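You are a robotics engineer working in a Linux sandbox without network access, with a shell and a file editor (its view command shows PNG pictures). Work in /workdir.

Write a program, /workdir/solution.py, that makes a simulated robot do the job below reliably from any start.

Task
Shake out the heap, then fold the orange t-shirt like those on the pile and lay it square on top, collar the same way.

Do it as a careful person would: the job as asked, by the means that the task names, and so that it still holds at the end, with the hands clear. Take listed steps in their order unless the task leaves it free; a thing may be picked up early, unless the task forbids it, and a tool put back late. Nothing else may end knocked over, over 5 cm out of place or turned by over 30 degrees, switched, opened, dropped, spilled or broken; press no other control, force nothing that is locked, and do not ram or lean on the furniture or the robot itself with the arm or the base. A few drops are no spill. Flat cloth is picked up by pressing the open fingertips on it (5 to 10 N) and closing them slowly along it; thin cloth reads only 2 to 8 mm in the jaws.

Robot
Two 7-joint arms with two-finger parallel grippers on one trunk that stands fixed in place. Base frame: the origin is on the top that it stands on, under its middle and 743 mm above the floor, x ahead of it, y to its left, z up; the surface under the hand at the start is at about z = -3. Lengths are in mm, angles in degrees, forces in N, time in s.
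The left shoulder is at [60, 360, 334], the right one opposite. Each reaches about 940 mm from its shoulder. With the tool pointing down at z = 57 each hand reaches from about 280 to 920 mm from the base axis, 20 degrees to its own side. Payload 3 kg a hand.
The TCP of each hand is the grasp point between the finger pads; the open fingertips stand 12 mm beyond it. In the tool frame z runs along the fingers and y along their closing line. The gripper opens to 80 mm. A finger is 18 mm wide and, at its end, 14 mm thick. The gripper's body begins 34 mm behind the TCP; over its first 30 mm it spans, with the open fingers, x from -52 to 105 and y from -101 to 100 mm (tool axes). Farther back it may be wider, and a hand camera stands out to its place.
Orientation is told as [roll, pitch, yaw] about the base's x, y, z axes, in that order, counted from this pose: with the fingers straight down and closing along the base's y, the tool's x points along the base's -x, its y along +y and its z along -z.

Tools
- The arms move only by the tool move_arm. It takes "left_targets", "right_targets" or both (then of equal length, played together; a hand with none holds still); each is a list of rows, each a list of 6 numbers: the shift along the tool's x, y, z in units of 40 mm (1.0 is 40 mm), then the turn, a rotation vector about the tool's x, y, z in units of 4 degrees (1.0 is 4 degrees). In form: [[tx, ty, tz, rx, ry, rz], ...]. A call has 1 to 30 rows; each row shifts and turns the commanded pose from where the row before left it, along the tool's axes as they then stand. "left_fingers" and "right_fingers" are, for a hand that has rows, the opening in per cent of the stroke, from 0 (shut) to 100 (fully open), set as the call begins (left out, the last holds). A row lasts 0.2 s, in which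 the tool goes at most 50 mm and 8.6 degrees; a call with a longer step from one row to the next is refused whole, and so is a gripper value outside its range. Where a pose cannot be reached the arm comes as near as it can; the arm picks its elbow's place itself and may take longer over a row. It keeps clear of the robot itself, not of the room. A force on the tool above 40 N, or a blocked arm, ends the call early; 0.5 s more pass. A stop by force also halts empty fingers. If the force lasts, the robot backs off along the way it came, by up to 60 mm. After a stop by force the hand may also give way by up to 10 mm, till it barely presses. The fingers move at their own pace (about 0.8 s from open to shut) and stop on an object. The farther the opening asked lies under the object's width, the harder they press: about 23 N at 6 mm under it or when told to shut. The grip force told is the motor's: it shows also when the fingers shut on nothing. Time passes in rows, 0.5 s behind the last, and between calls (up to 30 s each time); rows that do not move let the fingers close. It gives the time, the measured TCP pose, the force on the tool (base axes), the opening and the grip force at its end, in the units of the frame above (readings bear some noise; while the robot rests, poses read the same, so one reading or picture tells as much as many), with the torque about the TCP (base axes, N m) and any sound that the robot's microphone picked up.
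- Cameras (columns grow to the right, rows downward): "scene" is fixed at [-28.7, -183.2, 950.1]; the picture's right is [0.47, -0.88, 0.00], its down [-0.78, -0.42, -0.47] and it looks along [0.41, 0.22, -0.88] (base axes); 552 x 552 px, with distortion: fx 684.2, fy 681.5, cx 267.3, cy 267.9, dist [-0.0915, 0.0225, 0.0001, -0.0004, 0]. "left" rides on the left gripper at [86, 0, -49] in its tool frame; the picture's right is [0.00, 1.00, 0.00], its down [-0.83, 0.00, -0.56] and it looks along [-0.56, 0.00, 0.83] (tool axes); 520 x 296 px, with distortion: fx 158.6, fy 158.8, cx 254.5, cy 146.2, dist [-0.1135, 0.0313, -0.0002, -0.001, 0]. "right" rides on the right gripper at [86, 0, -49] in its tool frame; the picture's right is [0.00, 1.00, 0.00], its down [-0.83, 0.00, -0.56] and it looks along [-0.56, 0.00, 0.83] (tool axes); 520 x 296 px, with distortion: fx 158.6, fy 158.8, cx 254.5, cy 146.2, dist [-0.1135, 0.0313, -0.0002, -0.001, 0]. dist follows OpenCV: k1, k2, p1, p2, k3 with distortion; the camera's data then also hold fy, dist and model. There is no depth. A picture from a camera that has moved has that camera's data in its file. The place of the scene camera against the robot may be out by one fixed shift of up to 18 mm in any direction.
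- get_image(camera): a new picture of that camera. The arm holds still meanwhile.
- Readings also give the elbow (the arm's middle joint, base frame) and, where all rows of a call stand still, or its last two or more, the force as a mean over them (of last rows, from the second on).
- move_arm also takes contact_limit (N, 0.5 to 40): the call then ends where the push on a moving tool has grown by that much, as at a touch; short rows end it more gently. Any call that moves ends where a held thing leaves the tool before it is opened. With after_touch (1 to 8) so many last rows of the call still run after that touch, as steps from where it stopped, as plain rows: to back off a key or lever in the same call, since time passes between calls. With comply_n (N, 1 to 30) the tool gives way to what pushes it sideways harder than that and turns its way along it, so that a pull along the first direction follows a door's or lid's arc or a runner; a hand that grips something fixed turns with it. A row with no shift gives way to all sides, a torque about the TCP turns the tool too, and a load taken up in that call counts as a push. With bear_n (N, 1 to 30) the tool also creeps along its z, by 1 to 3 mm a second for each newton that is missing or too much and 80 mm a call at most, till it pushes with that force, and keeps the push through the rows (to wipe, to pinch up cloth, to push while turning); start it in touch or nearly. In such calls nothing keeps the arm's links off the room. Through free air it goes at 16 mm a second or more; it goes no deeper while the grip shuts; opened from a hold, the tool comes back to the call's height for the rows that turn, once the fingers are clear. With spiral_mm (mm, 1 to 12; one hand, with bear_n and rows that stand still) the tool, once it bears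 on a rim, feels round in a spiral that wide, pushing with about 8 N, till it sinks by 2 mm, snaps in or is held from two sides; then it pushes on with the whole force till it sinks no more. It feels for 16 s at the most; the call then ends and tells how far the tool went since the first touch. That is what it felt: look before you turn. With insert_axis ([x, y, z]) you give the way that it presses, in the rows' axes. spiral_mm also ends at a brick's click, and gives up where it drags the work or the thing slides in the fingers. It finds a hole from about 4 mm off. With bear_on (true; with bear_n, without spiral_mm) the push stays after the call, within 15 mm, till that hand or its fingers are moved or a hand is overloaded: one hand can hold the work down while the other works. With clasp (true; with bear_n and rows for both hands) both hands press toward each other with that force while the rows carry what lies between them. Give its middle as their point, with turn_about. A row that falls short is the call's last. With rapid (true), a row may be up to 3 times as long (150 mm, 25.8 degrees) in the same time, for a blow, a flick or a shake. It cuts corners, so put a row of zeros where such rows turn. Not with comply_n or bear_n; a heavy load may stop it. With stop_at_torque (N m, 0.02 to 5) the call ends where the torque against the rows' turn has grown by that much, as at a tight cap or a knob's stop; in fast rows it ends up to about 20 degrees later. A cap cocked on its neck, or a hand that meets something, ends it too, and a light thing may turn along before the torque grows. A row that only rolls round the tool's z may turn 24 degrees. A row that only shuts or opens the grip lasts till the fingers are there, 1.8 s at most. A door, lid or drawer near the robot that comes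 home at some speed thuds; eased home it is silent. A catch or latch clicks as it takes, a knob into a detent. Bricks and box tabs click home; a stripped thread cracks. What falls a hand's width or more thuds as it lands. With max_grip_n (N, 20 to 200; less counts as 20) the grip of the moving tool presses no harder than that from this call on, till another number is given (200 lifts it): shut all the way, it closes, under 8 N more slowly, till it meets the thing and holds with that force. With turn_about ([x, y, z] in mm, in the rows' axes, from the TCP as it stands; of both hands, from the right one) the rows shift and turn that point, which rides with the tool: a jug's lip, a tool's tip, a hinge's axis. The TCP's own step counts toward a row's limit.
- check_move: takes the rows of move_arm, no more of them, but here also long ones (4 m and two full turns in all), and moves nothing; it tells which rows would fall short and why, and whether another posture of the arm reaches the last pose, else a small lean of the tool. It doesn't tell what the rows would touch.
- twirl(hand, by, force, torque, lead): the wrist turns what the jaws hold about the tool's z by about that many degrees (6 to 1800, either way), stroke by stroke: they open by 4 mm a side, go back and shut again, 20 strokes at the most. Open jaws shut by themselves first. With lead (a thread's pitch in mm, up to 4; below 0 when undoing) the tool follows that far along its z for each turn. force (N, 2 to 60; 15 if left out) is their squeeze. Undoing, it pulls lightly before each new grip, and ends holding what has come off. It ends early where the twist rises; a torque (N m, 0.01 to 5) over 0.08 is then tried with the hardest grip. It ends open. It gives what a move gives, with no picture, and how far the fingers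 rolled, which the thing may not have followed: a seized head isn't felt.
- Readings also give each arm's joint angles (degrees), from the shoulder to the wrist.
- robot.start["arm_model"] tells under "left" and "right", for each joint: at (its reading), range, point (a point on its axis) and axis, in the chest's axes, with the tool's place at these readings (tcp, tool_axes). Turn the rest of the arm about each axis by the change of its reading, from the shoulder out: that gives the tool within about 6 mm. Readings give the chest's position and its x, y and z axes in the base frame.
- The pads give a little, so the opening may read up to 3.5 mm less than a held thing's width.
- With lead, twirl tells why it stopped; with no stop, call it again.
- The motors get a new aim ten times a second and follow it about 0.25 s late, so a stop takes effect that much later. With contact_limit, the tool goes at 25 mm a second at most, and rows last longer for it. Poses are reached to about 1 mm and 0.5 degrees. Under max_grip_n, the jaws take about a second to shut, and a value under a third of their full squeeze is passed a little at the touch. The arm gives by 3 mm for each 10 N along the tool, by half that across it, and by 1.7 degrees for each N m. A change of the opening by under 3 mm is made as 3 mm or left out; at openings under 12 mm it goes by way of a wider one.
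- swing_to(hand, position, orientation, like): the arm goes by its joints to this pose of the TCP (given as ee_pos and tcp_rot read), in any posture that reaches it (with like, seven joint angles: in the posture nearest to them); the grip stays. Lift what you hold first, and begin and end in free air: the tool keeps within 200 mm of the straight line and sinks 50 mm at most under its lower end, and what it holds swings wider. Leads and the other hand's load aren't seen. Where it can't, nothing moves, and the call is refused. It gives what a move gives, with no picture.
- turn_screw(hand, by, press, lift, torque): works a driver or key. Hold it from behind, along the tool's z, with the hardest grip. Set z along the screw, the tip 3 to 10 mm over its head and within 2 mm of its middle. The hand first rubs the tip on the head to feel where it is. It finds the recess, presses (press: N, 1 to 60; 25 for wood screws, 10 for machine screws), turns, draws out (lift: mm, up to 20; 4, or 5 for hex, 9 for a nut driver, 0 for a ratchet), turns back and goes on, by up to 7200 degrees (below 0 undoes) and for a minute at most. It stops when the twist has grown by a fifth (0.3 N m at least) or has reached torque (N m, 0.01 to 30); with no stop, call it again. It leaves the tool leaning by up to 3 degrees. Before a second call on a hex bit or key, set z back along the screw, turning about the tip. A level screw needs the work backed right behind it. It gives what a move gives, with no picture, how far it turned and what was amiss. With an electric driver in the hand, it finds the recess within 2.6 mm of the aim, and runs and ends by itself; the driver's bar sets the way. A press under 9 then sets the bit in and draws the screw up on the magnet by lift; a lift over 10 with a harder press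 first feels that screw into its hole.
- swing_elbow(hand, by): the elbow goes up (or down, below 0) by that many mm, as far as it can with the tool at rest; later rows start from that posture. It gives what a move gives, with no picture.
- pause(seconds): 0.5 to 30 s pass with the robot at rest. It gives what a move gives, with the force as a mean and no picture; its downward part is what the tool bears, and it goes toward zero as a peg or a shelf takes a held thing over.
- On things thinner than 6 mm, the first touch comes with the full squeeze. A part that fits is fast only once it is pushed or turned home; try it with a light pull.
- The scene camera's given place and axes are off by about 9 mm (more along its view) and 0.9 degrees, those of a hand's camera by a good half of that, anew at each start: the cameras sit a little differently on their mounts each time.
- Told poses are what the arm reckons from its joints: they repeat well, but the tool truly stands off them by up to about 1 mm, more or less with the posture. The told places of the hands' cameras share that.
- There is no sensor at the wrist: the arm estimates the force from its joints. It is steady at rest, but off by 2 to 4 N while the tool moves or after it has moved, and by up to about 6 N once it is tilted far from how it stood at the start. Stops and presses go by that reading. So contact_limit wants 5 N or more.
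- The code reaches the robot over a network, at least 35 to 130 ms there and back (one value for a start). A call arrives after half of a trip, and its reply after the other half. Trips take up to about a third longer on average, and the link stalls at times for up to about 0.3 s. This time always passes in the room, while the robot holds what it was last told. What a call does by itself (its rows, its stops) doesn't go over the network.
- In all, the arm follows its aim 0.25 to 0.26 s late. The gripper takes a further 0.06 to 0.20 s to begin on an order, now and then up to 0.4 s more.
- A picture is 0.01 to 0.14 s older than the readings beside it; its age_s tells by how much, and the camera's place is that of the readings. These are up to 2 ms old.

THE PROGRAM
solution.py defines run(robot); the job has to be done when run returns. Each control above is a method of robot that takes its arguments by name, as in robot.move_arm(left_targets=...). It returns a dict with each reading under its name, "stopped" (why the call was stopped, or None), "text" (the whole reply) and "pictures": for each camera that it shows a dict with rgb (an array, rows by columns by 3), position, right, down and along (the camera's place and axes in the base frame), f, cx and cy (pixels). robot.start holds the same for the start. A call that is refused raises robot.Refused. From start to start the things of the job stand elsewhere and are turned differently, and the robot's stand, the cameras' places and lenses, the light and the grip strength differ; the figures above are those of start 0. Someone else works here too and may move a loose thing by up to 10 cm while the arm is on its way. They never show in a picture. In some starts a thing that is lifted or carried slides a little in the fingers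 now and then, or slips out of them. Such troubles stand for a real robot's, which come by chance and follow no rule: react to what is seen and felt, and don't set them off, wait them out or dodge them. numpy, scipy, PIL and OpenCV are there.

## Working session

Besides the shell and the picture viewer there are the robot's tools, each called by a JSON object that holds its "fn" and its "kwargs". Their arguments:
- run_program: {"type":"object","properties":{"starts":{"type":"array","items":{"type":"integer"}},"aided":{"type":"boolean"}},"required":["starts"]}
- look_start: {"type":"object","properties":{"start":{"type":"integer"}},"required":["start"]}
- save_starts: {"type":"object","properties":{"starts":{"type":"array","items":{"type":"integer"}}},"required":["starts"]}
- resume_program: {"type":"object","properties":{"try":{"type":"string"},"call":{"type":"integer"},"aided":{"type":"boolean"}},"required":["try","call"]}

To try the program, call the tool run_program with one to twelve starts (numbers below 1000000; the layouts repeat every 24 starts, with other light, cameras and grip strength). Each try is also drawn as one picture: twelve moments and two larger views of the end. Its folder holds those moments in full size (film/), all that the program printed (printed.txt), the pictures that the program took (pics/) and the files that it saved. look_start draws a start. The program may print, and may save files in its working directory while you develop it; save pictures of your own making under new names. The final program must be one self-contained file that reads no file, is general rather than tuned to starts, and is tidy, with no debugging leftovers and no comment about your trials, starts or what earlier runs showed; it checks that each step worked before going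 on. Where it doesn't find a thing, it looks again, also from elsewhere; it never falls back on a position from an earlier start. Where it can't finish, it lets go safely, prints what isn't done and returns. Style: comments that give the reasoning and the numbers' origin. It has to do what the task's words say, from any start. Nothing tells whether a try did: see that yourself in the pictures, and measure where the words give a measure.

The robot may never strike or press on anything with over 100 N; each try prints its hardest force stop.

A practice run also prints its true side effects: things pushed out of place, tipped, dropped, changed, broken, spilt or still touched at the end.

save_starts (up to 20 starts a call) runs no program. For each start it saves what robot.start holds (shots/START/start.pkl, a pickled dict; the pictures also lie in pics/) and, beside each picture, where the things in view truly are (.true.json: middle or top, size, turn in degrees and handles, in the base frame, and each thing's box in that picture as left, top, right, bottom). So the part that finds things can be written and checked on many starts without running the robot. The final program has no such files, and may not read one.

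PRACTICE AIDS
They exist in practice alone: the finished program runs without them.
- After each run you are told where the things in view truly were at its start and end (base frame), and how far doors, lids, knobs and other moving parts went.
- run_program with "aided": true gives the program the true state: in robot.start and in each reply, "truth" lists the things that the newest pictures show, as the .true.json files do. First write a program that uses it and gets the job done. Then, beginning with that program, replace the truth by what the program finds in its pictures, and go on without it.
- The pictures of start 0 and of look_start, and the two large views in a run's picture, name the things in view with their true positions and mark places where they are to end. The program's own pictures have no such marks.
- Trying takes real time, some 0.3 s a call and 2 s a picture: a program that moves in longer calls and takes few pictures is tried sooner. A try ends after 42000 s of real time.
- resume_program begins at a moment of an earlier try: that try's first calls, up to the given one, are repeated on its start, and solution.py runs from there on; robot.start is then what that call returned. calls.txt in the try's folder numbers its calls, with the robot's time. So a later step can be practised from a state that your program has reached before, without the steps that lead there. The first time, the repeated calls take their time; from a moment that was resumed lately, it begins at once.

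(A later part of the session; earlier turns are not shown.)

```bash
cd /workdir && cat src/40_plan.py
```

```text
# ---------------------------------------------------------------- where there is room

# Plans count heights from the table. A "hold" is a pair of poses, left and right of a heading;
# a "place" is a frame as [x, y, angle]; a "merit" is the least room that is left, in mm.
AMPLE = 30                        # more room than this is no better
OVERHANG = 70                     # so much cloth may hang over the table's edge
FINGER_ROOM = 32                  # open fingers need flat table this far round the TCP
ON_TABLE = FINGERTIP + 2          # the TCP's height in a pinch
STEP_OFF = 25                     # opening fingers step ahead, or the rear one pushes the cloth back
ROBOT_FEET = (box(-100, 135, 275, 445), box(-100, 135, -445, -275), 52 * heading(np.arange(0, 360, 30)))
FOOT_PLATES = (box(-110, 160, 260, 460), box(-110, 160, -460, -260))      # thin: cloth may lie on them


def hold(points, z, angle, tilt=0):
    """Poses for two hands at points to the left and right of a heading, closing along it.

    The cameras point away from each other. A positive tilt points the fingertips ahead.
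    """
    sides = np.array([1, -1])
    z, angle, tilt = (np.asarray(v, float)[..., None] for v in (z, angle, tilt))
    span = norm(np.diff(points, axis=-2))
    # Hands that are close lean apart, to make room for the wrists.
    return pose(points, z, angle - 90 * sides, np.interp(span, (0, 1, 180, 250), (0, -9, -9, 0)), tilt * sides)


def pinch_at(left, right):
    """A series of one hold, on the table, closing across the line between its points."""
    points = np.array([left, right], float)
    return hold(points, ON_TABLE, angle_of(points[0] - points[1]) - 90)[None]


def abreast(middle, angle, span):
    half = left_of(heading(angle)) * np.asarray(span)[..., None] / 2
    return np.stack([middle + half, middle - half], -2)


def in_places(local, places):
    """Points or poses of a local frame in the base frame, for each place of that frame."""
    places = places.reshape(places.shape[:-1] + (1,) * (local.ndim - 1) + (3,))
    ahead = heading(places[..., 2])
    xy = places[..., :2] + local[..., :1] * ahead + local[..., 1:2] * left_of(ahead)
    if local.shape[-1] == 2:
        return xy
    return pose(xy, local[..., 2], local[..., 3] + places[..., 2], local[..., 4], local[..., 5])


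def probes_of(outline):
    edge = outline_points(outline, 30)
    return np.vstack([outline, edge, (edge[::2] + edge.mean(0)) / 2])


def best_places(rate, fresh):
    """Search about the given places for the best ones at each heading; gives their merits too."""
    dice = np.random.default_rng(0)
    places, merits = np.zeros((0, 3)), np.zeros(0)
    for spread in (30, 15, 8, 0):
        places, merits = np.vstack([places, fresh]), np.append(merits, rate(fresh))
        order, sector = np.argsort(-merits), places[:, 2] % 360 // 10
        keep = np.concatenate([order[sector[order] == k][:6] for k in range(36)])
        keep = keep[merits[keep] > merits.max() - 70]
        places, merits = places[keep], merits[keep]
        fresh = dice.choice(places, 600) + spread * dice.normal(size=(600, 3)) * [1, 1, 0.3]
    return places, merits


class Room:
    """Where on the table cloth can lie and be pinched."""

    def __init__(self, table, pile):
        grid = self.grid = Grid(table.origin, 790, 8)
        on_table = depth_in_box(table.to_local(grid.xy), TABLE_SIZE)
        from_robot = -grid.depth_in(grid.fill(*ROBOT_FEET))
        from_things = np.minimum(from_robot, -grid.depth_in(grid.fill(pile.to_base(PILE_OUTLINE))))
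        self.pile, self.before_pile, self.from_robot = pile, pile.moved((PILE_SIZE[0] + 55, 0)), from_robot
        # The open shirt stays before the mast: it doesn't fit between that and an arm's foot.
        self.for_cloth = np.float32(np.min([AMPLE * (1 + on_table / OVERHANG), 1.5 * from_things, grid.xy[..., 0] + 20], 0))
        self.for_packet = np.minimum(on_table + OVERHANG / 2, from_robot)
        self.for_fingers = np.min([on_table, from_things, -grid.depth_in(grid.fill(*FOOT_PLATES))], 0) - FINGER_ROOM
        ahead = self.for_fingers - norm(grid.xy - (400, 0)) / 2
        self.middle = grid.xy[np.unravel_index(ahead.argmax(), grid.shape)]

    def floor(self, xy):
        return PILE_HEIGHT * (depth_in_box(self.pile.to_local(xy), PILE_SIZE) > -15)

    def over_pile(self, poses):
        """How far a hand's body keeps from the pile. Heights are better known, so they count more."""
        corners = underside(poses)
        beside = -depth_in_box(self.pile.to_local(corners[..., :2]), PILE_SIZE) - 30
        top = PILE_HEIGHT + np.interp(poses[..., 2:3], (25, 60), (2, PACKET_THICKNESS))
        return np.maximum(beside, 4 * (corners[..., 2] - top)).min(-1)

    def margin(self, ways):
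        return least(clearances(ways) + [self.over_pile(way) for way in ways.values()])

    def roomier(self, hand, way, may_turn):
        """A hand's way with its camera on the side on which it has more room."""
        options = leaned(hand, unwound(hand, np.array([way, turned_round(way)])))
        room = least(own_clearances(*arm_shape(hand, options)) + [self.over_pile(options)])
        turn = may_turn & (np.minimum(room[1], AMPLE) > room[0] + 5)
        return np.where(turn[..., None, None], options[1], options[0])

    def manned(self, holds):
        """The ways for each choice of hands that could go through a series of holds.

        Holds whose two points coincide are for one hand. Hands that are close together have no
        room for a camera between them.
        """
        span = norm(holds[..., 0, :2] - holds[..., 1, :2]).min(-1)
        crews = (HANDS, HANDS[::-1]) if span.any() else (HANDS[:1], HANDS[1:])
        return [{hand: self.roomier(hand, holds[..., side, :], (span == 0) | (span > 290))
                 for side, hand in enumerate(crew)} for crew in crews]

    def lying(self, outline, places):
        return self.grid.sample(self.for_cloth, in_places(probes_of(outline), places)).min(-1)

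    def holding(self, holds, places):
        holds = in_places(holds, places)
        reach = np.max([self.margin(ways) for ways in self.manned(holds)], axis=0)
        return np.minimum(self.grid.sample(self.for_fingers, holds[..., 0, :, :2]).min(-1), reach)

    def places(self, outline, later):
        """The best places to lay an outline in; later(places) rates what is to be done there."""
        grid, angles, rooms = self.grid, np.arange(0, 360, 10), []
        for angle in angles:
            cells = np.int32(np.round(Frame((0, 0), angle).to_base(probes_of(outline)) / grid.cell))
            kernel = np.zeros((2 * abs(cells).max() + 1,) * 2, np.uint8)
            kernel[tuple(cells.T + abs(cells).max())] = 1
            rooms.append(cv2.erode(self.for_cloth, kernel, borderValue=-999))
        turn, row, column = np.nonzero(rooms > np.minimum(np.max(rooms) - 50, 0))
        roomy = np.random.default_rng(0).permutation(np.column_stack([grid.xy[row, column], angles[turn]]))

        def rate(places):
            merits = np.minimum([self.lying(outline, places), later(places)], AMPLE)
            return 0.8 * merits.min(0) + 0.2 * merits.max(0)

        return best_places(rate, roomy[:1500])


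def descend(misses, start, lowest, highest):
    """Least squares by damped Newton steps, for a function that rates many trials at once."""
    best, units = start[None], np.eye(len(start))
    for _ in range(30):
        here = misses(best)[0]
        slopes = (misses(best + 0.3 * units) - here) / 0.3
        slopes[(np.clip(best - slopes @ here, lowest, highest) == best)[0]] = 0
        steps = [np.linalg.solve(slopes @ slopes.T + damping * units, slopes @ here) for damping in np.logspace(-4, 1, 11)]
        trials = np.clip(best - steps, lowest, highest)
        costs = norm(misses(trials))
        if costs.min() > norm(here) - 0.02:
            break
        best = trials[[costs.argmin()]]
    return best


def eased(room, course, numbers=()):
    """A scored plan whose hands lean and turn a little, so that the arms have room all along.

    course(numbers) gives the ways and the costs of those numbers; each number is given as
    (first guess, lowest, highest).
    """
    guess, lowest, highest = np.reshape(numbers, (-1, 3)).T
    course = functools.lru_cache(course)
    first, _ = course(tuple(guess))
    plain = np.array(list(first.values()))
    # An arm that reaches past the mast to the other side has to stay before it, and leans that way.
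    passing = [hand for hand, way in first.items() if way[0, 0] > 0 > SIDE[hand] * room.pile.origin[1]]
    leans = np.array([(through_gap if hand in passing else leaned)(hand, way) - way for hand, way in first.items()])[..., 3:]
    # Where the hand presses, both fingertips have to be down and to close the right way.
    presses = plain[..., 2] - room.floor(plain[..., :2]) < ON_TABLE + 7
    prices = np.where(presses[..., None], (1 / 4, 1 / 16, 2), (1 / 12, 1 / 16, 1 / 16))

    def leaning(trials):
        ways, costs = zip(*(course(tuple(trial[:len(guess)])) for trial in trials))
        ways = np.array([list(each.values()) for each in ways])
        tilts = trials[:, len(guess):].reshape(-1, *leans.shape)
        ways[..., 3:] += tilts
        return dict(zip(first, np.swapaxes(ways, 0, 1))), [np.array(costs), tilts * prices, np.diff(tilts, axis=2) / 16]

    def shortfalls(trials):
        ways, costs = leaning(trials)
        ways = {hand: along_way(way, np.arange(3 * way.shape[1] - 2) / 3) for hand, way in ways.items()}
        rooms = [clearance - AMPLE / 2 for clearance in clearances(ways)]
        for hand, way in ways.items():
            rooms += [room.over_pile(way), 4 * (underside(way)[..., 2].min(-1) - PACKET_THICKNESS)]
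            if hand in passing:
                rooms.append(8 * (SIDE[hand] * bearing(hand, elbow_and_wrist(hand, way)[1]) + 100))
        costs += [np.minimum(left, 0) / 2 for left in np.broadcast_arrays(*rooms)]
        return np.hstack([cost.reshape(len(cost), -1) for cost in costs])

    best = descend(shortfalls, np.append(guess, leans), np.append(lowest, 0 * leans - 80), np.append(highest, 0 * leans + 80))
    log('eased', round(-norm(shortfalls(best))[0]), best[0, :len(guess)], list(first), abs(best)[0, len(guess):].reshape(-1, 3).max(0), why(room, part(leaning(best)[0], 0)))
    return -norm(shortfalls(best))[0], part(leaning(best)[0], 0)


# ---------------------------------------------------------------- plans for shaking out

DRAG = 40                         # hanging cloth is dragged so far as it is laid, to draw it out
HANGING = 6                       # the pose of a lay's way at which the cloth hangs free
DIAGONAL = 545                    # from a grip at a cuff to the hem's far corner


def lay_plans(room, points, angle, middle, length, width, places, merits):
    """Scored ways that take the cloth up at one or two points, let it hang and lay it down.

    A place is where the hands let go, a width apart, and the heading on which they get there.
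    """
    start = points.mean(0)
    hang = places[:, :2] - (length + DRAG) * heading(places[:, 2])
    # It is first peeled up toward its own middle, so that it isn't dragged over anything.
    carried = np.array([0, 0, 0, 0.25, 0.5, 0.75, 1, 1, 1, 1, 1, 1, 1])
    laid = np.array([0, 0.5, 0.85, 1, 1 + STEP_OFF / (length + DRAG)])
    xy = (start + middle) / 2 + carried[:, None] * (hang - (start + middle) / 2)[:, None]
    xy[:, :2] = start
    xy[:, -5:] += laid[:, None] * (places[:, :2] - hang)[:, None]
    top = length + PILE_HEIGHT + 25
    z = [ON_TABLE, 55, *top * np.array([0.55, 0.8, 0.95, 1, 1, 1]), *np.interp(laid, (0, 1), (length + 15, 28))]
    spans = np.where(np.arange(len(z)) <= HANGING, norm(points[0] - points[-1]), width)
    plans = []
    for turn in ((places[:, 2] - angle) % 360 - extra for extra in (0, 360)):
        angles = angle + carried * turn[:, None]
        for ways in room.manned(hold(abreast(xy, angles, spans), z, angles)):
            at_pinch = room.margin({hand: way[0, :1] for hand, way in ways.items()})
            if at_pinch > -30:
                reach = room.margin({hand: way[:, 2:] for hand, way in ways.items()})
                scores = np.minimum(merits, reach + 5) + np.minimum(np.maximum(merits, reach), 0) + min(at_pinch, 10) - abs(turn) / 20
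                plans += [(scores[k], {hand: way[k] for hand, way in ways.items()})
                          for k in np.argsort(-scores)[:3] if reach[k] > -50]
    return plans


def plans_by_tip(room, cloth, tips):
    """Hung from one point, the shirt is drawn into a strip whose far end is a corner."""
    places = room.places(box(-DIAGONAL, 20, -100, 100), lambda places: np.min(
        [room.holding(pinch_at((0, 0), (-490, y)), places) for y in (-70, 70)], axis=0))
    for tip in tips:
        yield [(score - abs(askew) / 2, ways) for askew in (0, -45, 45, 90) for score, ways in
               lay_plans(room, cloth.inside(tip, 16)[None], angle_of(tip - cloth.middle) + 90 + askew,
                         cloth.middle, DIAGONAL - 15, 0, *places)]


def plans_by_ends(room, cloth):
    """Drawn taut between two corners, the shirt hangs flat but for one fold."""
    points = np.array([cloth.inside(end, 14) for end in cloth.ends()])
    # The other corners then lie about 330 behind the hands and 120 to 160 from the middle.
    half = np.array([[10, 290], [-150, 270], [-340, 165]])
    next_grips = [((0, 260), (-315, 120)), ((0, -260), (-315, -120)), ((-325, 160), (-325, -160))]
    places = room.places(np.vstack([half, half[::-1] * MIRROR]), lambda places: np.min(
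        [room.holding(pinch_at(*pair), places) for pair in next_grips], axis=0))
    return [plan for pair in (points, points[::-1]) for plan in
            lay_plans(room, pair, angle_of(pair[0] - pair[1]) - 90, cloth.middle, 320, DIAGONAL, *places)]


# Corners with the direction in which they jut out, and pairs of them that the whole shirt can
# hang from, with a cost: from the shoulders, the sleeves tend to flop over.
CORNERS = {"hem": (HEM, heading(140)), "cuff": (CUFF, heading(80)), "shoulder": (SHOULDER_SEAM - (-4, 14), heading(20))}
EDGES = ((("hem", -1), ("hem", 1), 0), (("shoulder", 1), ("shoulder", -1), 15),
         (("hem", 1), ("cuff", 1), 10), (("cuff", -1), ("hem", -1), 10))


def plans_by_edge(room, cloth, lie):
    """Hung from both ends of an edge, the shirt comes to lie flat; it is to lie on its front."""
    def later(places):
        sides = np.minimum(side_fold_merits(room, places), AMPLE)
        again = room.holding(pinch_at(HEM - (-18, 18), (HEM - (-18, 18)) * MIRROR), places)
        return np.maximum(sides.max(0) + np.clip(sides.min(0), -80, 0) / 8, np.minimum(again, 0) - 30)

    frames, merits = room.places(FLAT.outline, later)
    front_up = cloth.shows_print() == (lie.past_fold(PRINT) < 0)
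    plans = []
    for *ends, cost in EDGES:
        corners, outward = np.stack([np.array(CORNERS[name]) * (1, side) for name, side in ends], 1)
        grips = corners - 24 * outward
        if ((lie.overlap(grips) > -15) & (abs(lie.past_fold(grips)) > 25)).any():
            continue          # a pinch there would catch another part of the shirt as well
        points = np.array([cloth.inside(cloth.corner(corner, unit(corner - grip)) + grip - corner, 14)
                           for corner, grip in zip(lie.place(corners), lie.place(grips))])
        for flips in (False, True):
            pair, lying = (points[::-1], grips[::-1] * MIRROR) if flips else (points, grips)
            turn = angle_of(lying[0] - lying[1]) - 90
            length = ((lying[0] - FLAT.outline) @ heading(turn)).max()
            places = np.column_stack([in_places(lying.mean(0), frames), frames[:, 2] + turn])
            plans += [(score - cost - 50 * (flips != front_up), ways) for score, ways in
                      lay_plans(room, pair, angle_of(pair[0] - pair[1]) - 90, cloth.middle, length,
                                norm(grips[0] - grips[1]) + 20, places, merits)]
    return plans


# ---------------------------------------------------------------- plans for folding

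SIDE_GRIPS = np.array([[22, HEM[1]], [340, 255]])     # the hem's corner and the cuff
SIDE_BITE, END_BITE = 24, 30      # the inner finger comes down so far in from the cloth's edge
BESIDE = 10                       # and the outer one so far beside it


def fold_holds(edges, crease, angle, bite, drop):
    """Holds that take two points of the cloth's edge over a crease, toward a heading."""
    ahead = heading(angle)
    edges = edges[np.argsort(-edges @ left_of(ahead))]
    radius = (crease - edges) @ ahead - bite / 4
    swung = np.array([0, 0, 0.85, 1.15, 1.85, 2, 2])[:, None]
    along = np.maximum(swung * radius, bite)
    along[0] = (bite - BESIDE) / 2
    along[-1] += STEP_OFF
    # Tilted ahead, the outer finger reaches the table beside the cloth and gets under its edge.
    holds = hold(edges + along[..., None] * ahead, FINGERTIP + drop, angle, [5, 5, 0, -5, -15, -15, -15])
    # The path is lower than a circle, so that the flap stays slack and doesn't lift the rest.
    holds[..., 2] += 0.8 * (1 - abs(swung - 1)) * (radius - bite / 2)
    holds[0, :, 2] = ON_TABLE + 2
    return holds


def side_fold(side, cloth, frame, bite):
    edges = np.array([cloth.edge_from(frame, (x, 0), (0, side)) for x in SIDE_GRIPS[:, 0]])
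    return fold_holds(edges, (0, side * CREASE), -90 * side, bite, 13)


def end_fold(cloth, frame, bite):
    """The collar's half goes over the rest; the crease takes up about 12 mm of it."""
    beside_neck = [cloth.edge_from(frame, (385, 0), (0, side)) - (0, 20 * side) for side in (1, -1)]
    edges = np.array([cloth.edge_from(frame, point, (1, 0)) for point in beside_neck])
    return fold_holds(edges, (frame.to_local(cloth.edge)[:, 0].max() - PILE_SIZE[0] - 12, 0), 180, bite, 20)


def side_fold_merits(room, places):
    folds = (fold_holds(SIDE_GRIPS * (1, side), (0, side * CREASE), -90 * side, SIDE_BITE, 13) for side in (1, -1))
    return np.array([room.holding(holds[::2], places) for holds in folds])


def slide_plans(room, frame, outline, press, later, lead):
    """Scored ways that press on the cloth and slide it, to where later(places) is good enough.

    Cloth that reaches far from the fingers can only be pulled, in the direction lead.
    """
    here, shares = frame.place, np.linspace(0, 1, 5)[:, None]

    def paths(places):
        return here + shares * (places - here)[:, None]

    def rate(places):
        merits = [later(places), room.lying(outline, paths(places)[:, 2:]).min(-1) + 15,
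                  room.holding(press, places), np.full(len(places), AMPLE)]
        moves = frame.to_local(in_places(outline, places)) - outline
        if lead is not None:
            merits.append((moves @ lead - 0.7 * abs(moves @ left_of(lead))).min(-1) + AMPLE)
        return np.min(merits, axis=0) - norm(moves).mean(-1) / 12

    dice = np.random.default_rng(0)
    by_pile = frame.moved(*frame.offset_of(room.before_pile)).place
    places, merits = best_places(rate, np.vstack([dice.normal(about, spread, (400, 3)) for about, spread in (
        (here, (30, 30, 8)), (here, (90, 90, 25)), (here, (200, 200, 90)), (by_pile, (30, 30, 8)))]))
    plans = []
    for ways in room.manned(in_places(press[0], paths(places))):
        scores = merits + 2 * np.minimum(room.margin(ways), 0)
        plans += [(scores[k], {hand: way[k] for hand, way in ways.items()}) for k in np.argsort(-scores)[:3]]
    return plans


# ---------------------------------------------------------------- plans for stacking

# The folded shirt, the "packet", is always held at its folded edge, where no layer can escape.
ON_PILE = PILE_HEIGHT + FINGERTIP + 14        # the TCP's height as it lets go over the pile
OVER_PILE = 5                     # the pose of a carry's way at which the packet hangs by the pile
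AXLE = 195                        # a dragged packet follows like a trailer with its axle so far back


def folded_edge(ys, inward):
    return np.array([[inward - PILE_SIZE[0] / 2, y] for y in ys])


def misplacement(packet, pile):
    """How far the packet's worst edge lies from the pile's."""
    return abs(pile.to_local(packet.to_base(PACKET.outline)) - PACKET.outline).max()


def carry_course(room, packet, hands, turned, quitter, numbers):
    """Two hands hang the packet from its corners and lay it on the pile, collar first.

    Where an arm can't follow, it may be laid short, on an arc, to be dragged on afterwards, and
    the quitter may let go at some height. A turned hand has its camera toward the other hand.
    """
    *detour, swerve, lift, short, bend, height = numbers
    arc = short / 160 * np.degrees(bend / 100)
    axle = AXLE - PILE_SIZE[0] / 2
    goal = room.pile.moved((axle, 0) + short * heading(arc / 2), arc).moved((-axle, 0))
    length, half = PILE_SIZE[0] - END_BITE / 2, CREASE - 18
    top = length + PILE_HEIGHT + 45
    turn = wrap(goal.angle - packet.angle)
    middles = np.vstack([packet.to_base(folded_edge([0], x)) for x in ((END_BITE - BESIDE) / 2, END_BITE, 140, 160)]
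                        + [goal.to_base(folded_edge([0], x)) for x in
                           (PILE_SIZE[0] + 40, 152, 0.75 * height + 10, END_BITE / 2, END_BITE / 2 - STEP_OFF)])
    middles = np.insert(middles, 4, middles[3:5].mean(0) + detour, axis=0)
    angles = packet.angle + 180 + np.array([0] * 4 + [turn / 2 + swerve] + [turn] * 5)
    floor = room.floor(middles[1])
    z = [floor + ON_TABLE + 6, floor + 42, floor + 0.75 * length + 12, top, top + lift, top + lift / 2,
         PILE_HEIGHT + 150, PILE_HEIGHT + height, ON_PILE, ON_PILE]
    holds = hold(abreast(middles, angles, 2 * half), z, angles, [-5, -5, 0, 0, 0, 0, 0, -5, -15, -15])
    ways = {}
    for hand, way, about in zip(hands, np.swapaxes(holds, 0, 1), turned):
        if hand == quitter:
            way[-2:] = raised(way[-3], 90)
        ways[hand] = unwound(hand, turned_round(way) if about else way)
    # The hanging packet has to pass the mast and the arms' feet, and to find room where it lands.
    sides = abreast(middles[3:7], angles[3:7], PILE_SIZE[1])
    swept = ndimage.zoom(sides, (4, 2, 1), order=1, mode="nearest").reshape(-1, 2)
    rooms = room.grid.sample(room.from_robot, swept) - 15, room.grid.sample(room.for_packet, goal.to_base(PACKET.edge[::3]))
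    return ways, np.concatenate([np.minimum(np.concatenate(rooms), 0) / 5, np.array([*detour, 2 * swerve, lift]) / 60,
                                 [short / 8, bend / 25, (height - 50) / 8]])


def carry_plans(room, packet):
    """Scored ways for the carry, from the plainest on; each takes some seconds to work out."""
    far_hand = max(HANDS, key=lambda hand: norm(room.pile.origin - SHOULDER[hand][:2]))
    crews = itertools.product(((0, 0), (0, 1), (1, 0)), (HANDS, HANDS[::-1]))
    for (turned, hands), (quitter, short) in itertools.product(crews, ((None, 0), (far_hand, 0), (far_hand, 90), (far_hand, 180))):
        numbers = [(0, -300, 300), (0, -300, 300), (0, -80, 80), (10, 0, 200), (short, 0, 260), (0, -100, 100),
                   (100 if quitter else 50, 50, 110)]
        course = functools.partial(carry_course, room, packet, hands, turned, quitter)
        ways, _ = course(np.array(numbers)[:, 0])
        crossed = (ways["left"] - ways["right"])[[0, OVER_PILE], 1].min() < -60
        if not crossed and least(clearances({hand: leaned(hand, way[:1]) for hand, way in ways.items()})) > -25:
            score, ways = eased(room, course, numbers)
            yield score - 8 * bool(quitter), ways


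def drag_plans(room, packet):
    """One hand drags the packet onto the pile by the middle of its folded edge."""
    start, end = (frame.to_base(folded_edge([0], END_BITE / 2))[0] for frame in (packet, room.pile))
    if (start - end) @ packet.x < 10:
        return []
    distance, shares = norm(end - start), np.linspace(0, 1, 9)[:, None]

    def path(bow):
        return start + shares * (end - start) + bow * np.sin(np.pi * shares) * left_of(end - start)

    def askew(bow):
        angle = packet.angle
        for step in np.diff(path(bow), axis=0):
            angle -= np.degrees(step @ left_of(heading(angle)) / AXLE)
        return abs(wrap(angle - room.pile.angle))

    bow = min(np.linspace(-0.3, 0.3, 31), key=askew)
    if askew(bow) > 12 or (start - end) @ room.pile.x < 0.6 * distance:
        return []
    # Held lower, the drooping corners would catch on the pile's edge and push it along.
    from_ends = np.minimum(shares, 1 - shares)[:, 0] * distance
    heights = ON_PILE + np.where(shares[:, 0] < 0.5, min(distance / 3, 38), np.minimum(0.8 * from_ends, 38))
    xy = np.vstack([packet.to_base(folded_edge([0], (END_BITE - BESIDE) / 2)), packet.to_base(folded_edge([0], END_BITE)),
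                    path(bow), end - STEP_OFF * room.pile.x])
    z = [room.floor(start) + ON_TABLE + 6, room.floor(start) + 36, *heights, ON_PILE]
    angles = packet.angle + 180 + np.array([0, 0, *shares[:, 0], 1]) * wrap(room.pile.angle - packet.angle)
    holds = hold(abreast(xy, angles, 0), z, angles, [-5, -5] + [0] * 8 + [-10, -10])
    return [(room.margin(ways), ways) for ways in room.manned(holds)]
```

```bash
cd /workdir && cat src/50_job.py
```

```text
# ---------------------------------------------------------------- the job

SURVEY = ((430, 250, 450, 34), (350, 180, 450, 60), (540, 330, 400, 15))      # x, |y|, z, pitch
LEVEL = np.array([1, 1, 0, 0, 0, 0])          # keeps the level part of a change of pose
NEAT, SQUARE = 22, 16             # flaw allowed in an outline, and between the edges on the pile


class Job:
    def __init__(self, robot):
        self.robot, self.arms = robot, Arms(robot)
        self.table_z, self.touches = 0.0, []
        self.cameras = self.table = self.room = self.views = self.last_seen = None
        self.allowance = 0        # grows with each fresh beginning, so that the job comes to an end

    # -------- looking

    def picture(self, hand):
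        return self.robot.get_image(camera=hand)["pictures"][hand]

    def view(self, goals):
        self.arms.travel(goals)
        self.arms.stay(goals, STROKE)
        return [View(self.picture(hand), self.cameras[hand]) for hand in goals]

    def survey(self):
        """Look all round for the table, the pile and the shirt; from elsewhere if one is missed."""
        for ahead, up in ((0, 0), (60, 90), (-50, -50)):
            pictures = {hand: [] for hand in HANDS}
            for x, y, z, pitch in SURVEY:
                self.arms.travel({hand: pose((x + ahead, y * SIDE[hand]), z + up, 0, pitch) for hand in HANDS})
                self.arms.stay(HANDS, STROKE)
                for hand in HANDS:
                    pictures[hand].append(self.picture(hand))
            self.cameras = {hand: HandCamera(pictures[hand]) for hand in HANDS}
            views = [View(picture, self.cameras[hand]) for hand in HANDS for picture in pictures[hand]]
            self.table = find_table(views)
            pile = find_pile(views, self.table, self.table_z)
            if pile := find_print(self.view_closely(pile.origin), self.table_z + PILE_HEIGHT, pile, 110):
                self.room = Room(self.table, pile)
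                if cloth := find_cloth(views[::len(SURVEY)], self.table, self.table_z, pile):
                    self.last_seen = cloth.middle
                    return
        raise Trouble("the shirt or the pile can't be found")

    def view_widely(self, spot):
        """Views from both hands side by side, as nearly over a spot as they get."""
        for share in np.linspace(1, 0.1, 10):
            x, y = (400, 0) + share * (spot + (65, 0) - (400, 0))
            goals = {hand: pose((x, y + 140 * SIDE[hand]), 430, 0, 20)[None] for hand in HANDS}
            if x > 150 and least(clearances(goals)) > 20:
                with contextlib.suppress(Trouble):
                    return self.view(goals)
        raise Trouble("the hands can't get over the table")

    def view_closely(self, spot):
        """The view from one hand's camera straight over a spot, clear of the fingers."""
        options = [{hand: unwound(hand, pose(spot + 68 * heading(yaw), z, yaw, 17))}
                   for z in (280, 380) for yaw in range(0, 360, 30) for hand in HANDS
                   if spot[0] > 60 or SIDE[hand] * spot[1] >= 0]
        for goals in sorted(options, key=lambda goals: -min(least(clearances(goals)), 40))[:8]:
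            with contextlib.suppress(Trouble):
                return self.view(goals)
        raise Trouble("no hand can get over that spot")

    def check_pile(self, views, least_shift):
        """Follow the pile if someone has moved it."""
        pile = find_print(views, self.table_z + PILE_HEIGHT, self.room.pile, 110)
        log('pile', pile and self.room.pile.offset_of(pile))
        if pile and misplacement(pile, self.room.pile) > least_shift:
            self.room = Room(self.table, pile)

    def look(self, spot, closely=False):
        """See the whole shirt, which should be about a spot."""
        self.views = []
        for _ in range(3):
            self.views += self.view_closely(spot) if closely else self.view_widely(spot)
            self.check_pile(self.views, 30)
            cloth = find_cloth(self.views, self.table, self.table_z, self.room.pile)
            if not cloth:
                self.survey()
                spot, self.views = self.last_seen, []
            elif len(unseen := cloth.cut_off()) > 3:
                spot = unseen.mean(0)
            else:
                break
        if not cloth:
            raise Trouble("the shirt can't be found")
        self.last_seen = cloth.middle
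        return cloth

    def see(self, shape, guess):
        """Check that the shirt has a shape, and find its frame."""
        cloth = self.look(guess.to_base(shape.middle), closely=shape is PACKET)
        frame = shape.fit(cloth, guess)
        log('SEE', guess.offset_of(frame), 'flaw', shape.flaw(cloth, frame))
        if shape is not FLAT and shape.flaw(cloth, frame) > NEAT + 15 + self.allowance:
            raise Trouble("a fold came out untidy")
        return cloth, frame

    # -------- handling cloth

    def get_ready(self, plans, least_score=-150):
        """Bring the hands over the start of the best plan that the arms can carry through."""
        for score, plan in sorted([plan for plan in plans if plan[0] > least_score], key=lambda plan: -plan[0])[:12]:
            _, ways = eased(self.room, lambda _: (plan, []))
            if least(clearances(ways)) > -25 and least(map(self.room.over_pile, ways.values())) > -12:
                ways = {hand: raised(way, self.table_z) for hand, way in ways.items()}
                with contextlib.suppress(Trouble):
                    self.arms.travel({hand: raised(way[0], 110) for hand, way in ways.items()})
                    if self.arms.can_follow(ways):
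                        log('READY', round(score), list(ways), why(self.room, ways))
                        return ways

    def press(self, ways, opening, thickness):
        """Lower the open fingertips at the ways' first poses till they press on the cloth."""
        self.arms.follow({hand: raised(way[0], thickness) for hand, way in ways.items()}, GENTLE, opening)
        self.arms.touch({hand: raised(way[0], self.table_z - 2 - way[0, 2]) for hand, way in ways.items()})
        self.touches += [self.arms.pose(hand)[2] for hand in ways]
        self.table_z = min(min(self.touches) - FINGERTIP - 1, 0)

    def pinch(self, ways, opening, thickness):
        """Close the pressing fingers, drawing a little toward the ways' second poses."""
        arms = self.arms
        self.press(ways, opening, thickness)
        try:
            arms.follow({hand: arms.pose(hand) + (way[1] - way[0]) * LEVEL / 2 for hand, way in ways.items()},
                        30, 0, max_grip_n=20)
        except Trouble:       # a finger that chatters on bare wood stops the call, and the hand eases off
            arms.stay(ways, 0)
        if max(map(arms.opening, ways)) > 4:
            arms.stay(ways)
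        return min(map(arms.opening, ways)) > EMPTY_JAWS

    def bear(self, ways, speeds, **options):
        """Move with the cloth and check that it is still held."""
        self.arms.follow(ways, speeds, **options)
        if min(map(self.arms.opening, ways)) < EMPTY_JAWS:
            raise Trouble("the cloth slipped from a hand")

    def release(self, ways, opening):
        """Open the fingers on the step to the ways' last poses, and rise."""
        self.arms.follow({hand: [raised(way[-2:].mean(0), 3), raised(way[-1], 6)] for hand, way in ways.items()},
                         (30, 60), opening)
        self.arms.rise(ways, 150)

    def let_go(self):
        """Put whatever hangs from the hands down on the free table, open them and lift them clear."""
        arms = self.arms
        holding = {hand: arms.pose(hand) for hand in HANDS if EMPTY_JAWS < arms.opening(hand) < 20}
        with contextlib.suppress(Trouble):
            if any(at[2] > 150 for at in holding.values()):
                arms.travel(holding)
                shift = pose(self.room.middle, 0, 0) - np.mean(list(holding.values()), axis=0) * LEVEL
                arms.follow({hand: [at + shift, raised(at + shift, 90 - at[2])] for hand, at in holding.items()}, CALM)
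        with contextlib.suppress(Trouble):
            arms.stay(HANDS, STROKE / 2)
        arms.rise(HANDS, 180)

    def slide(self, frame, shape, press, later, lead=None):
        """Slide the cloth under the fingertips to where there is room; gives its new frame."""
        plans = slide_plans(self.room, frame, shape.outline, press, later, lead)
        ways = self.get_ready(plans)
        if not ways:
            raise Trouble("there is no room to work on the shirt")
        self.press(ways, STROKE, 26)
        self.arms.follow({hand: raised(way, self.arms.pose(hand)[2] - way[0, 2] - 0.7) for hand, way in ways.items()}, GENTLE)
        self.arms.rise(ways, 150)
        start, end = (Frame(at[:2], at[3]) for at in next(iter(ways.values()))[[0, -1]])
        log('SLID', frame.offset_of(end.moved(*start.offset_of(frame))))
        return end.moved(*start.offset_of(frame))

    # -------- shaking out

    def stretch(self, ways):
        """Part the hands toward the ways' second poses till the cloth is taut; gives the ways so wide."""
        apart = {hand: unit((ways[hand] - ways[OTHER[hand]]) * LEVEL) for hand in HANDS}
        spare = (ways["left"][1] - ways["left"][0]) @ apart["left"][0]
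        while spare > 2:
            spare -= min(spare, 8)
            self.bear({hand: ways[hand][1] - spare * apart[hand][1] for hand in HANDS}, BRISK)
            if -np.mean([self.arms.force(hand) @ apart[hand][1, :3] for hand in HANDS]) > 2.8:
                spare += 6
                break
        return {hand: ways[hand] - max(spare, 0) * apart[hand] for hand in HANDS}

    def shake_and_lay(self, ways, opening):
        if not self.pinch(ways, opening, 12):
            raise Trouble("a pinch caught no cloth")
        self.bear(part(ways, slice(1, HANGING + 1)), (CALM, *[BRISK] * (HANGING - 1)))
        ways = part(ways, slice(HANGING, None))
        ways = part(self.stretch(ways) if len(ways) == 2 else ways, slice(1, None))
        hanging, laid = np.mean([way[[0, -1], :2] for way in ways.values()], axis=0)
        flick = pose(50 * unit(laid - hanging), -30, 0)
        self.bear({hand: [way[0] + k * flick for k in (1, 0, 1, 0, 1, 0, 0, 0)] for hand, way in ways.items()},
                  2 * BRISK, rapid=True)
        self.bear(part(ways, slice(1, -1)), (CALM, BRISK, BRISK, CALM))
        self.release(ways, 40)
        self.last_seen = 0.45 * hanging + 0.55 * laid

    def choices(self, cloth, lie, held):
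        """Lists of plans, each with the fingers' opening, the most promising first."""
        if lie and lie.misfit(cloth) < 22:
            yield plans_by_edge(self.room, cloth, lie), 40
        if len(held) == 1 and norm(np.subtract(*cloth.ends())) > 480:
            yield plans_by_ends(self.room, cloth), 50
        tips = sorted(cloth.tips(), key=lambda tip: any(norm(tip - point) < 150 for point in held))
        for plans in plans_by_tip(self.room, cloth, [*tips, cloth.middle + 1]):
            yield plans, 60

    def shake_out(self):
        """Hang, shake and lay the shirt till it lies flat on its front; gives its frame."""
        held, nearly_flat = [], 0
        for _ in range(ROUNDS):
            cloth = self.look(self.last_seen)
            lie = fit_lie(cloth) if cloth.area > 0.5 * FLAT.area else None
            if cloth.area > 0.8 * FLAT.area:
                frame = FLAT.fit(cloth, lie.frame)
                log('FLAT', cloth.shows_print(), 'flaw', FLAT.flaw(cloth, frame), side_fold_merits(self.room, frame.place))
                if (FLAT.flaw(cloth, frame) < NEAT + 4 * nearly_flat and not cloth.shows_print()
                        and side_fold_merits(self.room, frame.place).max() > -10):
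                    return frame
                nearly_flat += 1
            if lie: log('LIE', lie.numbers, lie.misfit(cloth), cloth.area, cloth.shows_print())
            for plans, opening in self.choices(cloth, lie, held):
                log('PLANS', opening, np.sort([p[0] for p in plans])[::-1][:6])
                if ways := self.get_ready(plans):
                    break
            else:
                raise Trouble("the shirt lies out of reach")
            try:
                self.shake_and_lay(ways, opening)
                held = [way[-1, :2] for way in ways.values()]
            except Trouble as trouble:
                print(f"Taking the shirt up again: {trouble}")
                self.let_go()
                held = []
        raise Trouble("the shirt would not lie flat")

    # -------- folding

    def fold(self, shape, frame, holds_for, bite, press, lead=None):
        """Make one fold, first sliding the shirt if the arms lack room; gives its frame."""
        for _ in range(4):
            cloth, frame = self.see(shape, frame)
            holds = holds_for(cloth, frame, bite)
            plans = [(self.room.margin(ways), ways) for ways in self.room.manned(in_places(holds, frame.place))]
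            log('FOLD', frame.place, self.room.holding(holds, frame.place), why(self.room, max(plans, key=lambda p: p[0])[1]))
            ways = self.room.holding(holds[::2], frame.place) > -14 and self.get_ready(plans, -40)
            if not ways:
                frame = self.slide(frame, shape, press, functools.partial(self.room.holding, holds[::2]), lead)
            elif self.pinch(ways, bite + BESIDE, 8):
                self.bear(part(ways, slice(1, -1)), CALM)
                self.release(ways, 24)
                return frame
            else:
                self.let_go()
                bite += 5
        raise Trouble("a fold could not be made")

    def fold_up(self, frame):
        """Fold both sides in and the collar's half over them; gives the packet's frame."""
        first = (1, -1)[side_fold_merits(self.room, frame.place).argmax()]
        for shape, side, far_edge in ((FLAT, first, HEM[1]), (ONE_SIDE_IN[first], -first, CREASE)):
            y = side * (57 - far_edge)
            frame = self.fold(shape, frame, functools.partial(side_fold, side), SIDE_BITE,
                              pinch_at((380, y), (60, y)), np.array([0, -side]))
        frame = self.fold(STRIP, frame, end_fold, END_BITE, pinch_at((390, 0), (70, 0)))
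        cloth, frame = self.see(PACKET, frame.moved((NECK[0] - 1.5 * PILE_SIZE[0], 0), 180))
        edge = np.mean([cloth.edge_from(frame, (0, y), (-1, 0)) for y in (-80, 0, 80)], axis=0)
        return frame.moved(edge + (PILE_SIZE[0] / 2, 0))

    # -------- stacking

    def carry(self, packet):
        """Carry the packet to the pile with both hands; gives its new frame, or None if they can't."""
        poorer = []
        for plan in carry_plans(self.room, packet):
            if ways := self.get_ready([plan], -15):
                break
            poorer.append(plan)
        else:
            ways = self.get_ready(poorer, -70)
        if not ways:
            return None
        if not self.pinch(ways, END_BITE + BESIDE, 20):
            self.let_go()
            return packet
        self.bear(part(ways, slice(1, OVER_PILE + 1)), CALM)
        pile = self.room.pile
        self.check_pile([View(self.picture(hand), self.cameras[hand]) for hand in HANDS], 20)
        moved = self.room.pile.moved(*pile.offset_of(Frame((0, 0), 0)))
        ways = {hand: in_places(way, np.append(moved.origin, wrap(moved.angle))) for hand, way in ways.items()}
        self.bear(part(ways, slice(OVER_PILE + 1, -2)), GENTLE)
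        halfway, low = np.mean([way[[-4, -3], :2] for way in ways.values()], axis=0)
        for hand in [hand for hand, way in ways.items() if way[-1, 2] > way[-3, 2]]:
            self.arms.stay([hand], 36)
            self.arms.rise([hand], ways.pop(hand)[-1, 2])
        self.arms.follow(part(ways, -2), GENTLE)
        self.release(ways, 32)
        return Frame(halfway, angle_of(halfway - low)).moved((-30, 0))

    def drag(self, packet):
        """Drag the packet onto the pile; gives its new frame, or None if it doesn't lie right for that."""
        ways = self.get_ready(drag_plans(self.room, packet))
        if not ways:
            return None
        if not self.pinch(ways, END_BITE + BESIDE, 20):
            self.let_go()
            return packet
        self.arms.follow(part(ways, slice(1, -1)), GENTLE)
        self.release(ways, 32)
        return self.room.pile

    def line_up(self, packet):
        """Slide the packet before the pile's collar, or else turn it like the pile where both hands reach."""
        before = self.room.before_pile

        def later(places):
            corners = before.to_local(in_places(PACKET.outline, places))
            reach = np.minimum(self.room.holding(pinch_at(*folded_edge((85, -85), 10)), places), AMPLE)
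            return np.maximum(AMPLE - norm(corners - PACKET.outline).mean(-1),
                              reach - 50 - abs(wrap(places[:, 2] - before.angle)) / 3)

        return self.slide(packet, PACKET, pinch_at((-10, 0), (-10, 0)), later)

    def stack(self, packet):
        """Bring the packet square onto the pile. On the pile's own colour, only its print shows where it is."""
        def seen_print(views, guess):
            z = self.table_z + PACKET_THICKNESS + self.room.floor(guess.to_base((-40, 0)))
            return find_print(views, z, guess, 50)

        printed = seen_print(self.views, packet)
        if not printed:
            raise Trouble("the folded shirt doesn't show its front")
        offset = printed.offset_of(packet)
        log('PRINT', offset)
        for _ in range(5):
            if self.room.floor(packet.to_base(0.7 * PACKET.edge)).any():
                guess = self.drag(packet) or self.carry(packet)
            else:
                self.check_pile(self.view_closely(self.room.pile.origin), 0)
                guess = self.carry(packet) or self.drag(packet) or self.line_up(packet)
            if not guess:
                break
            self.views = self.view_closely(guess.origin)
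            printed = seen_print(self.views, guess) or seen_print(self.view_closely(guess.to_base((-90, 0))), guess)
            dump(self)
            if not printed:
                raise Trouble("the folded shirt came undone")
            packet = printed.moved(*offset)
            log('STACK', guess.offset_of(packet), self.room.pile.offset_of(packet), misplacement(packet, self.room.pile))
            if misplacement(packet, self.room.pile) < SQUARE:
                break
        return misplacement(packet, self.room.pile)

    def work(self):
        self.survey()
        for self.allowance in ALLOWANCES:
            try:
                off = self.stack(self.fold_up(self.shake_out()))
            except Trouble as trouble:
                print(f"Beginning anew: {trouble}")
                self.let_go()
            else:
                if off > 25:
                    raise Trouble(f"the folded shirt lies {off:.0f} mm off the pile's edges")
                return
        raise Trouble("the shirt is not folded and on the pile")


ROUNDS, ALLOWANCES = 8, (0,)


def run(robot):
    job = Job(robot)
    try:
        job.work()
        print("The shirt is folded and lies on the pile.")
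    except Trouble as trouble:
        job.let_go()
        print(f"Not done: {trouble}")
```

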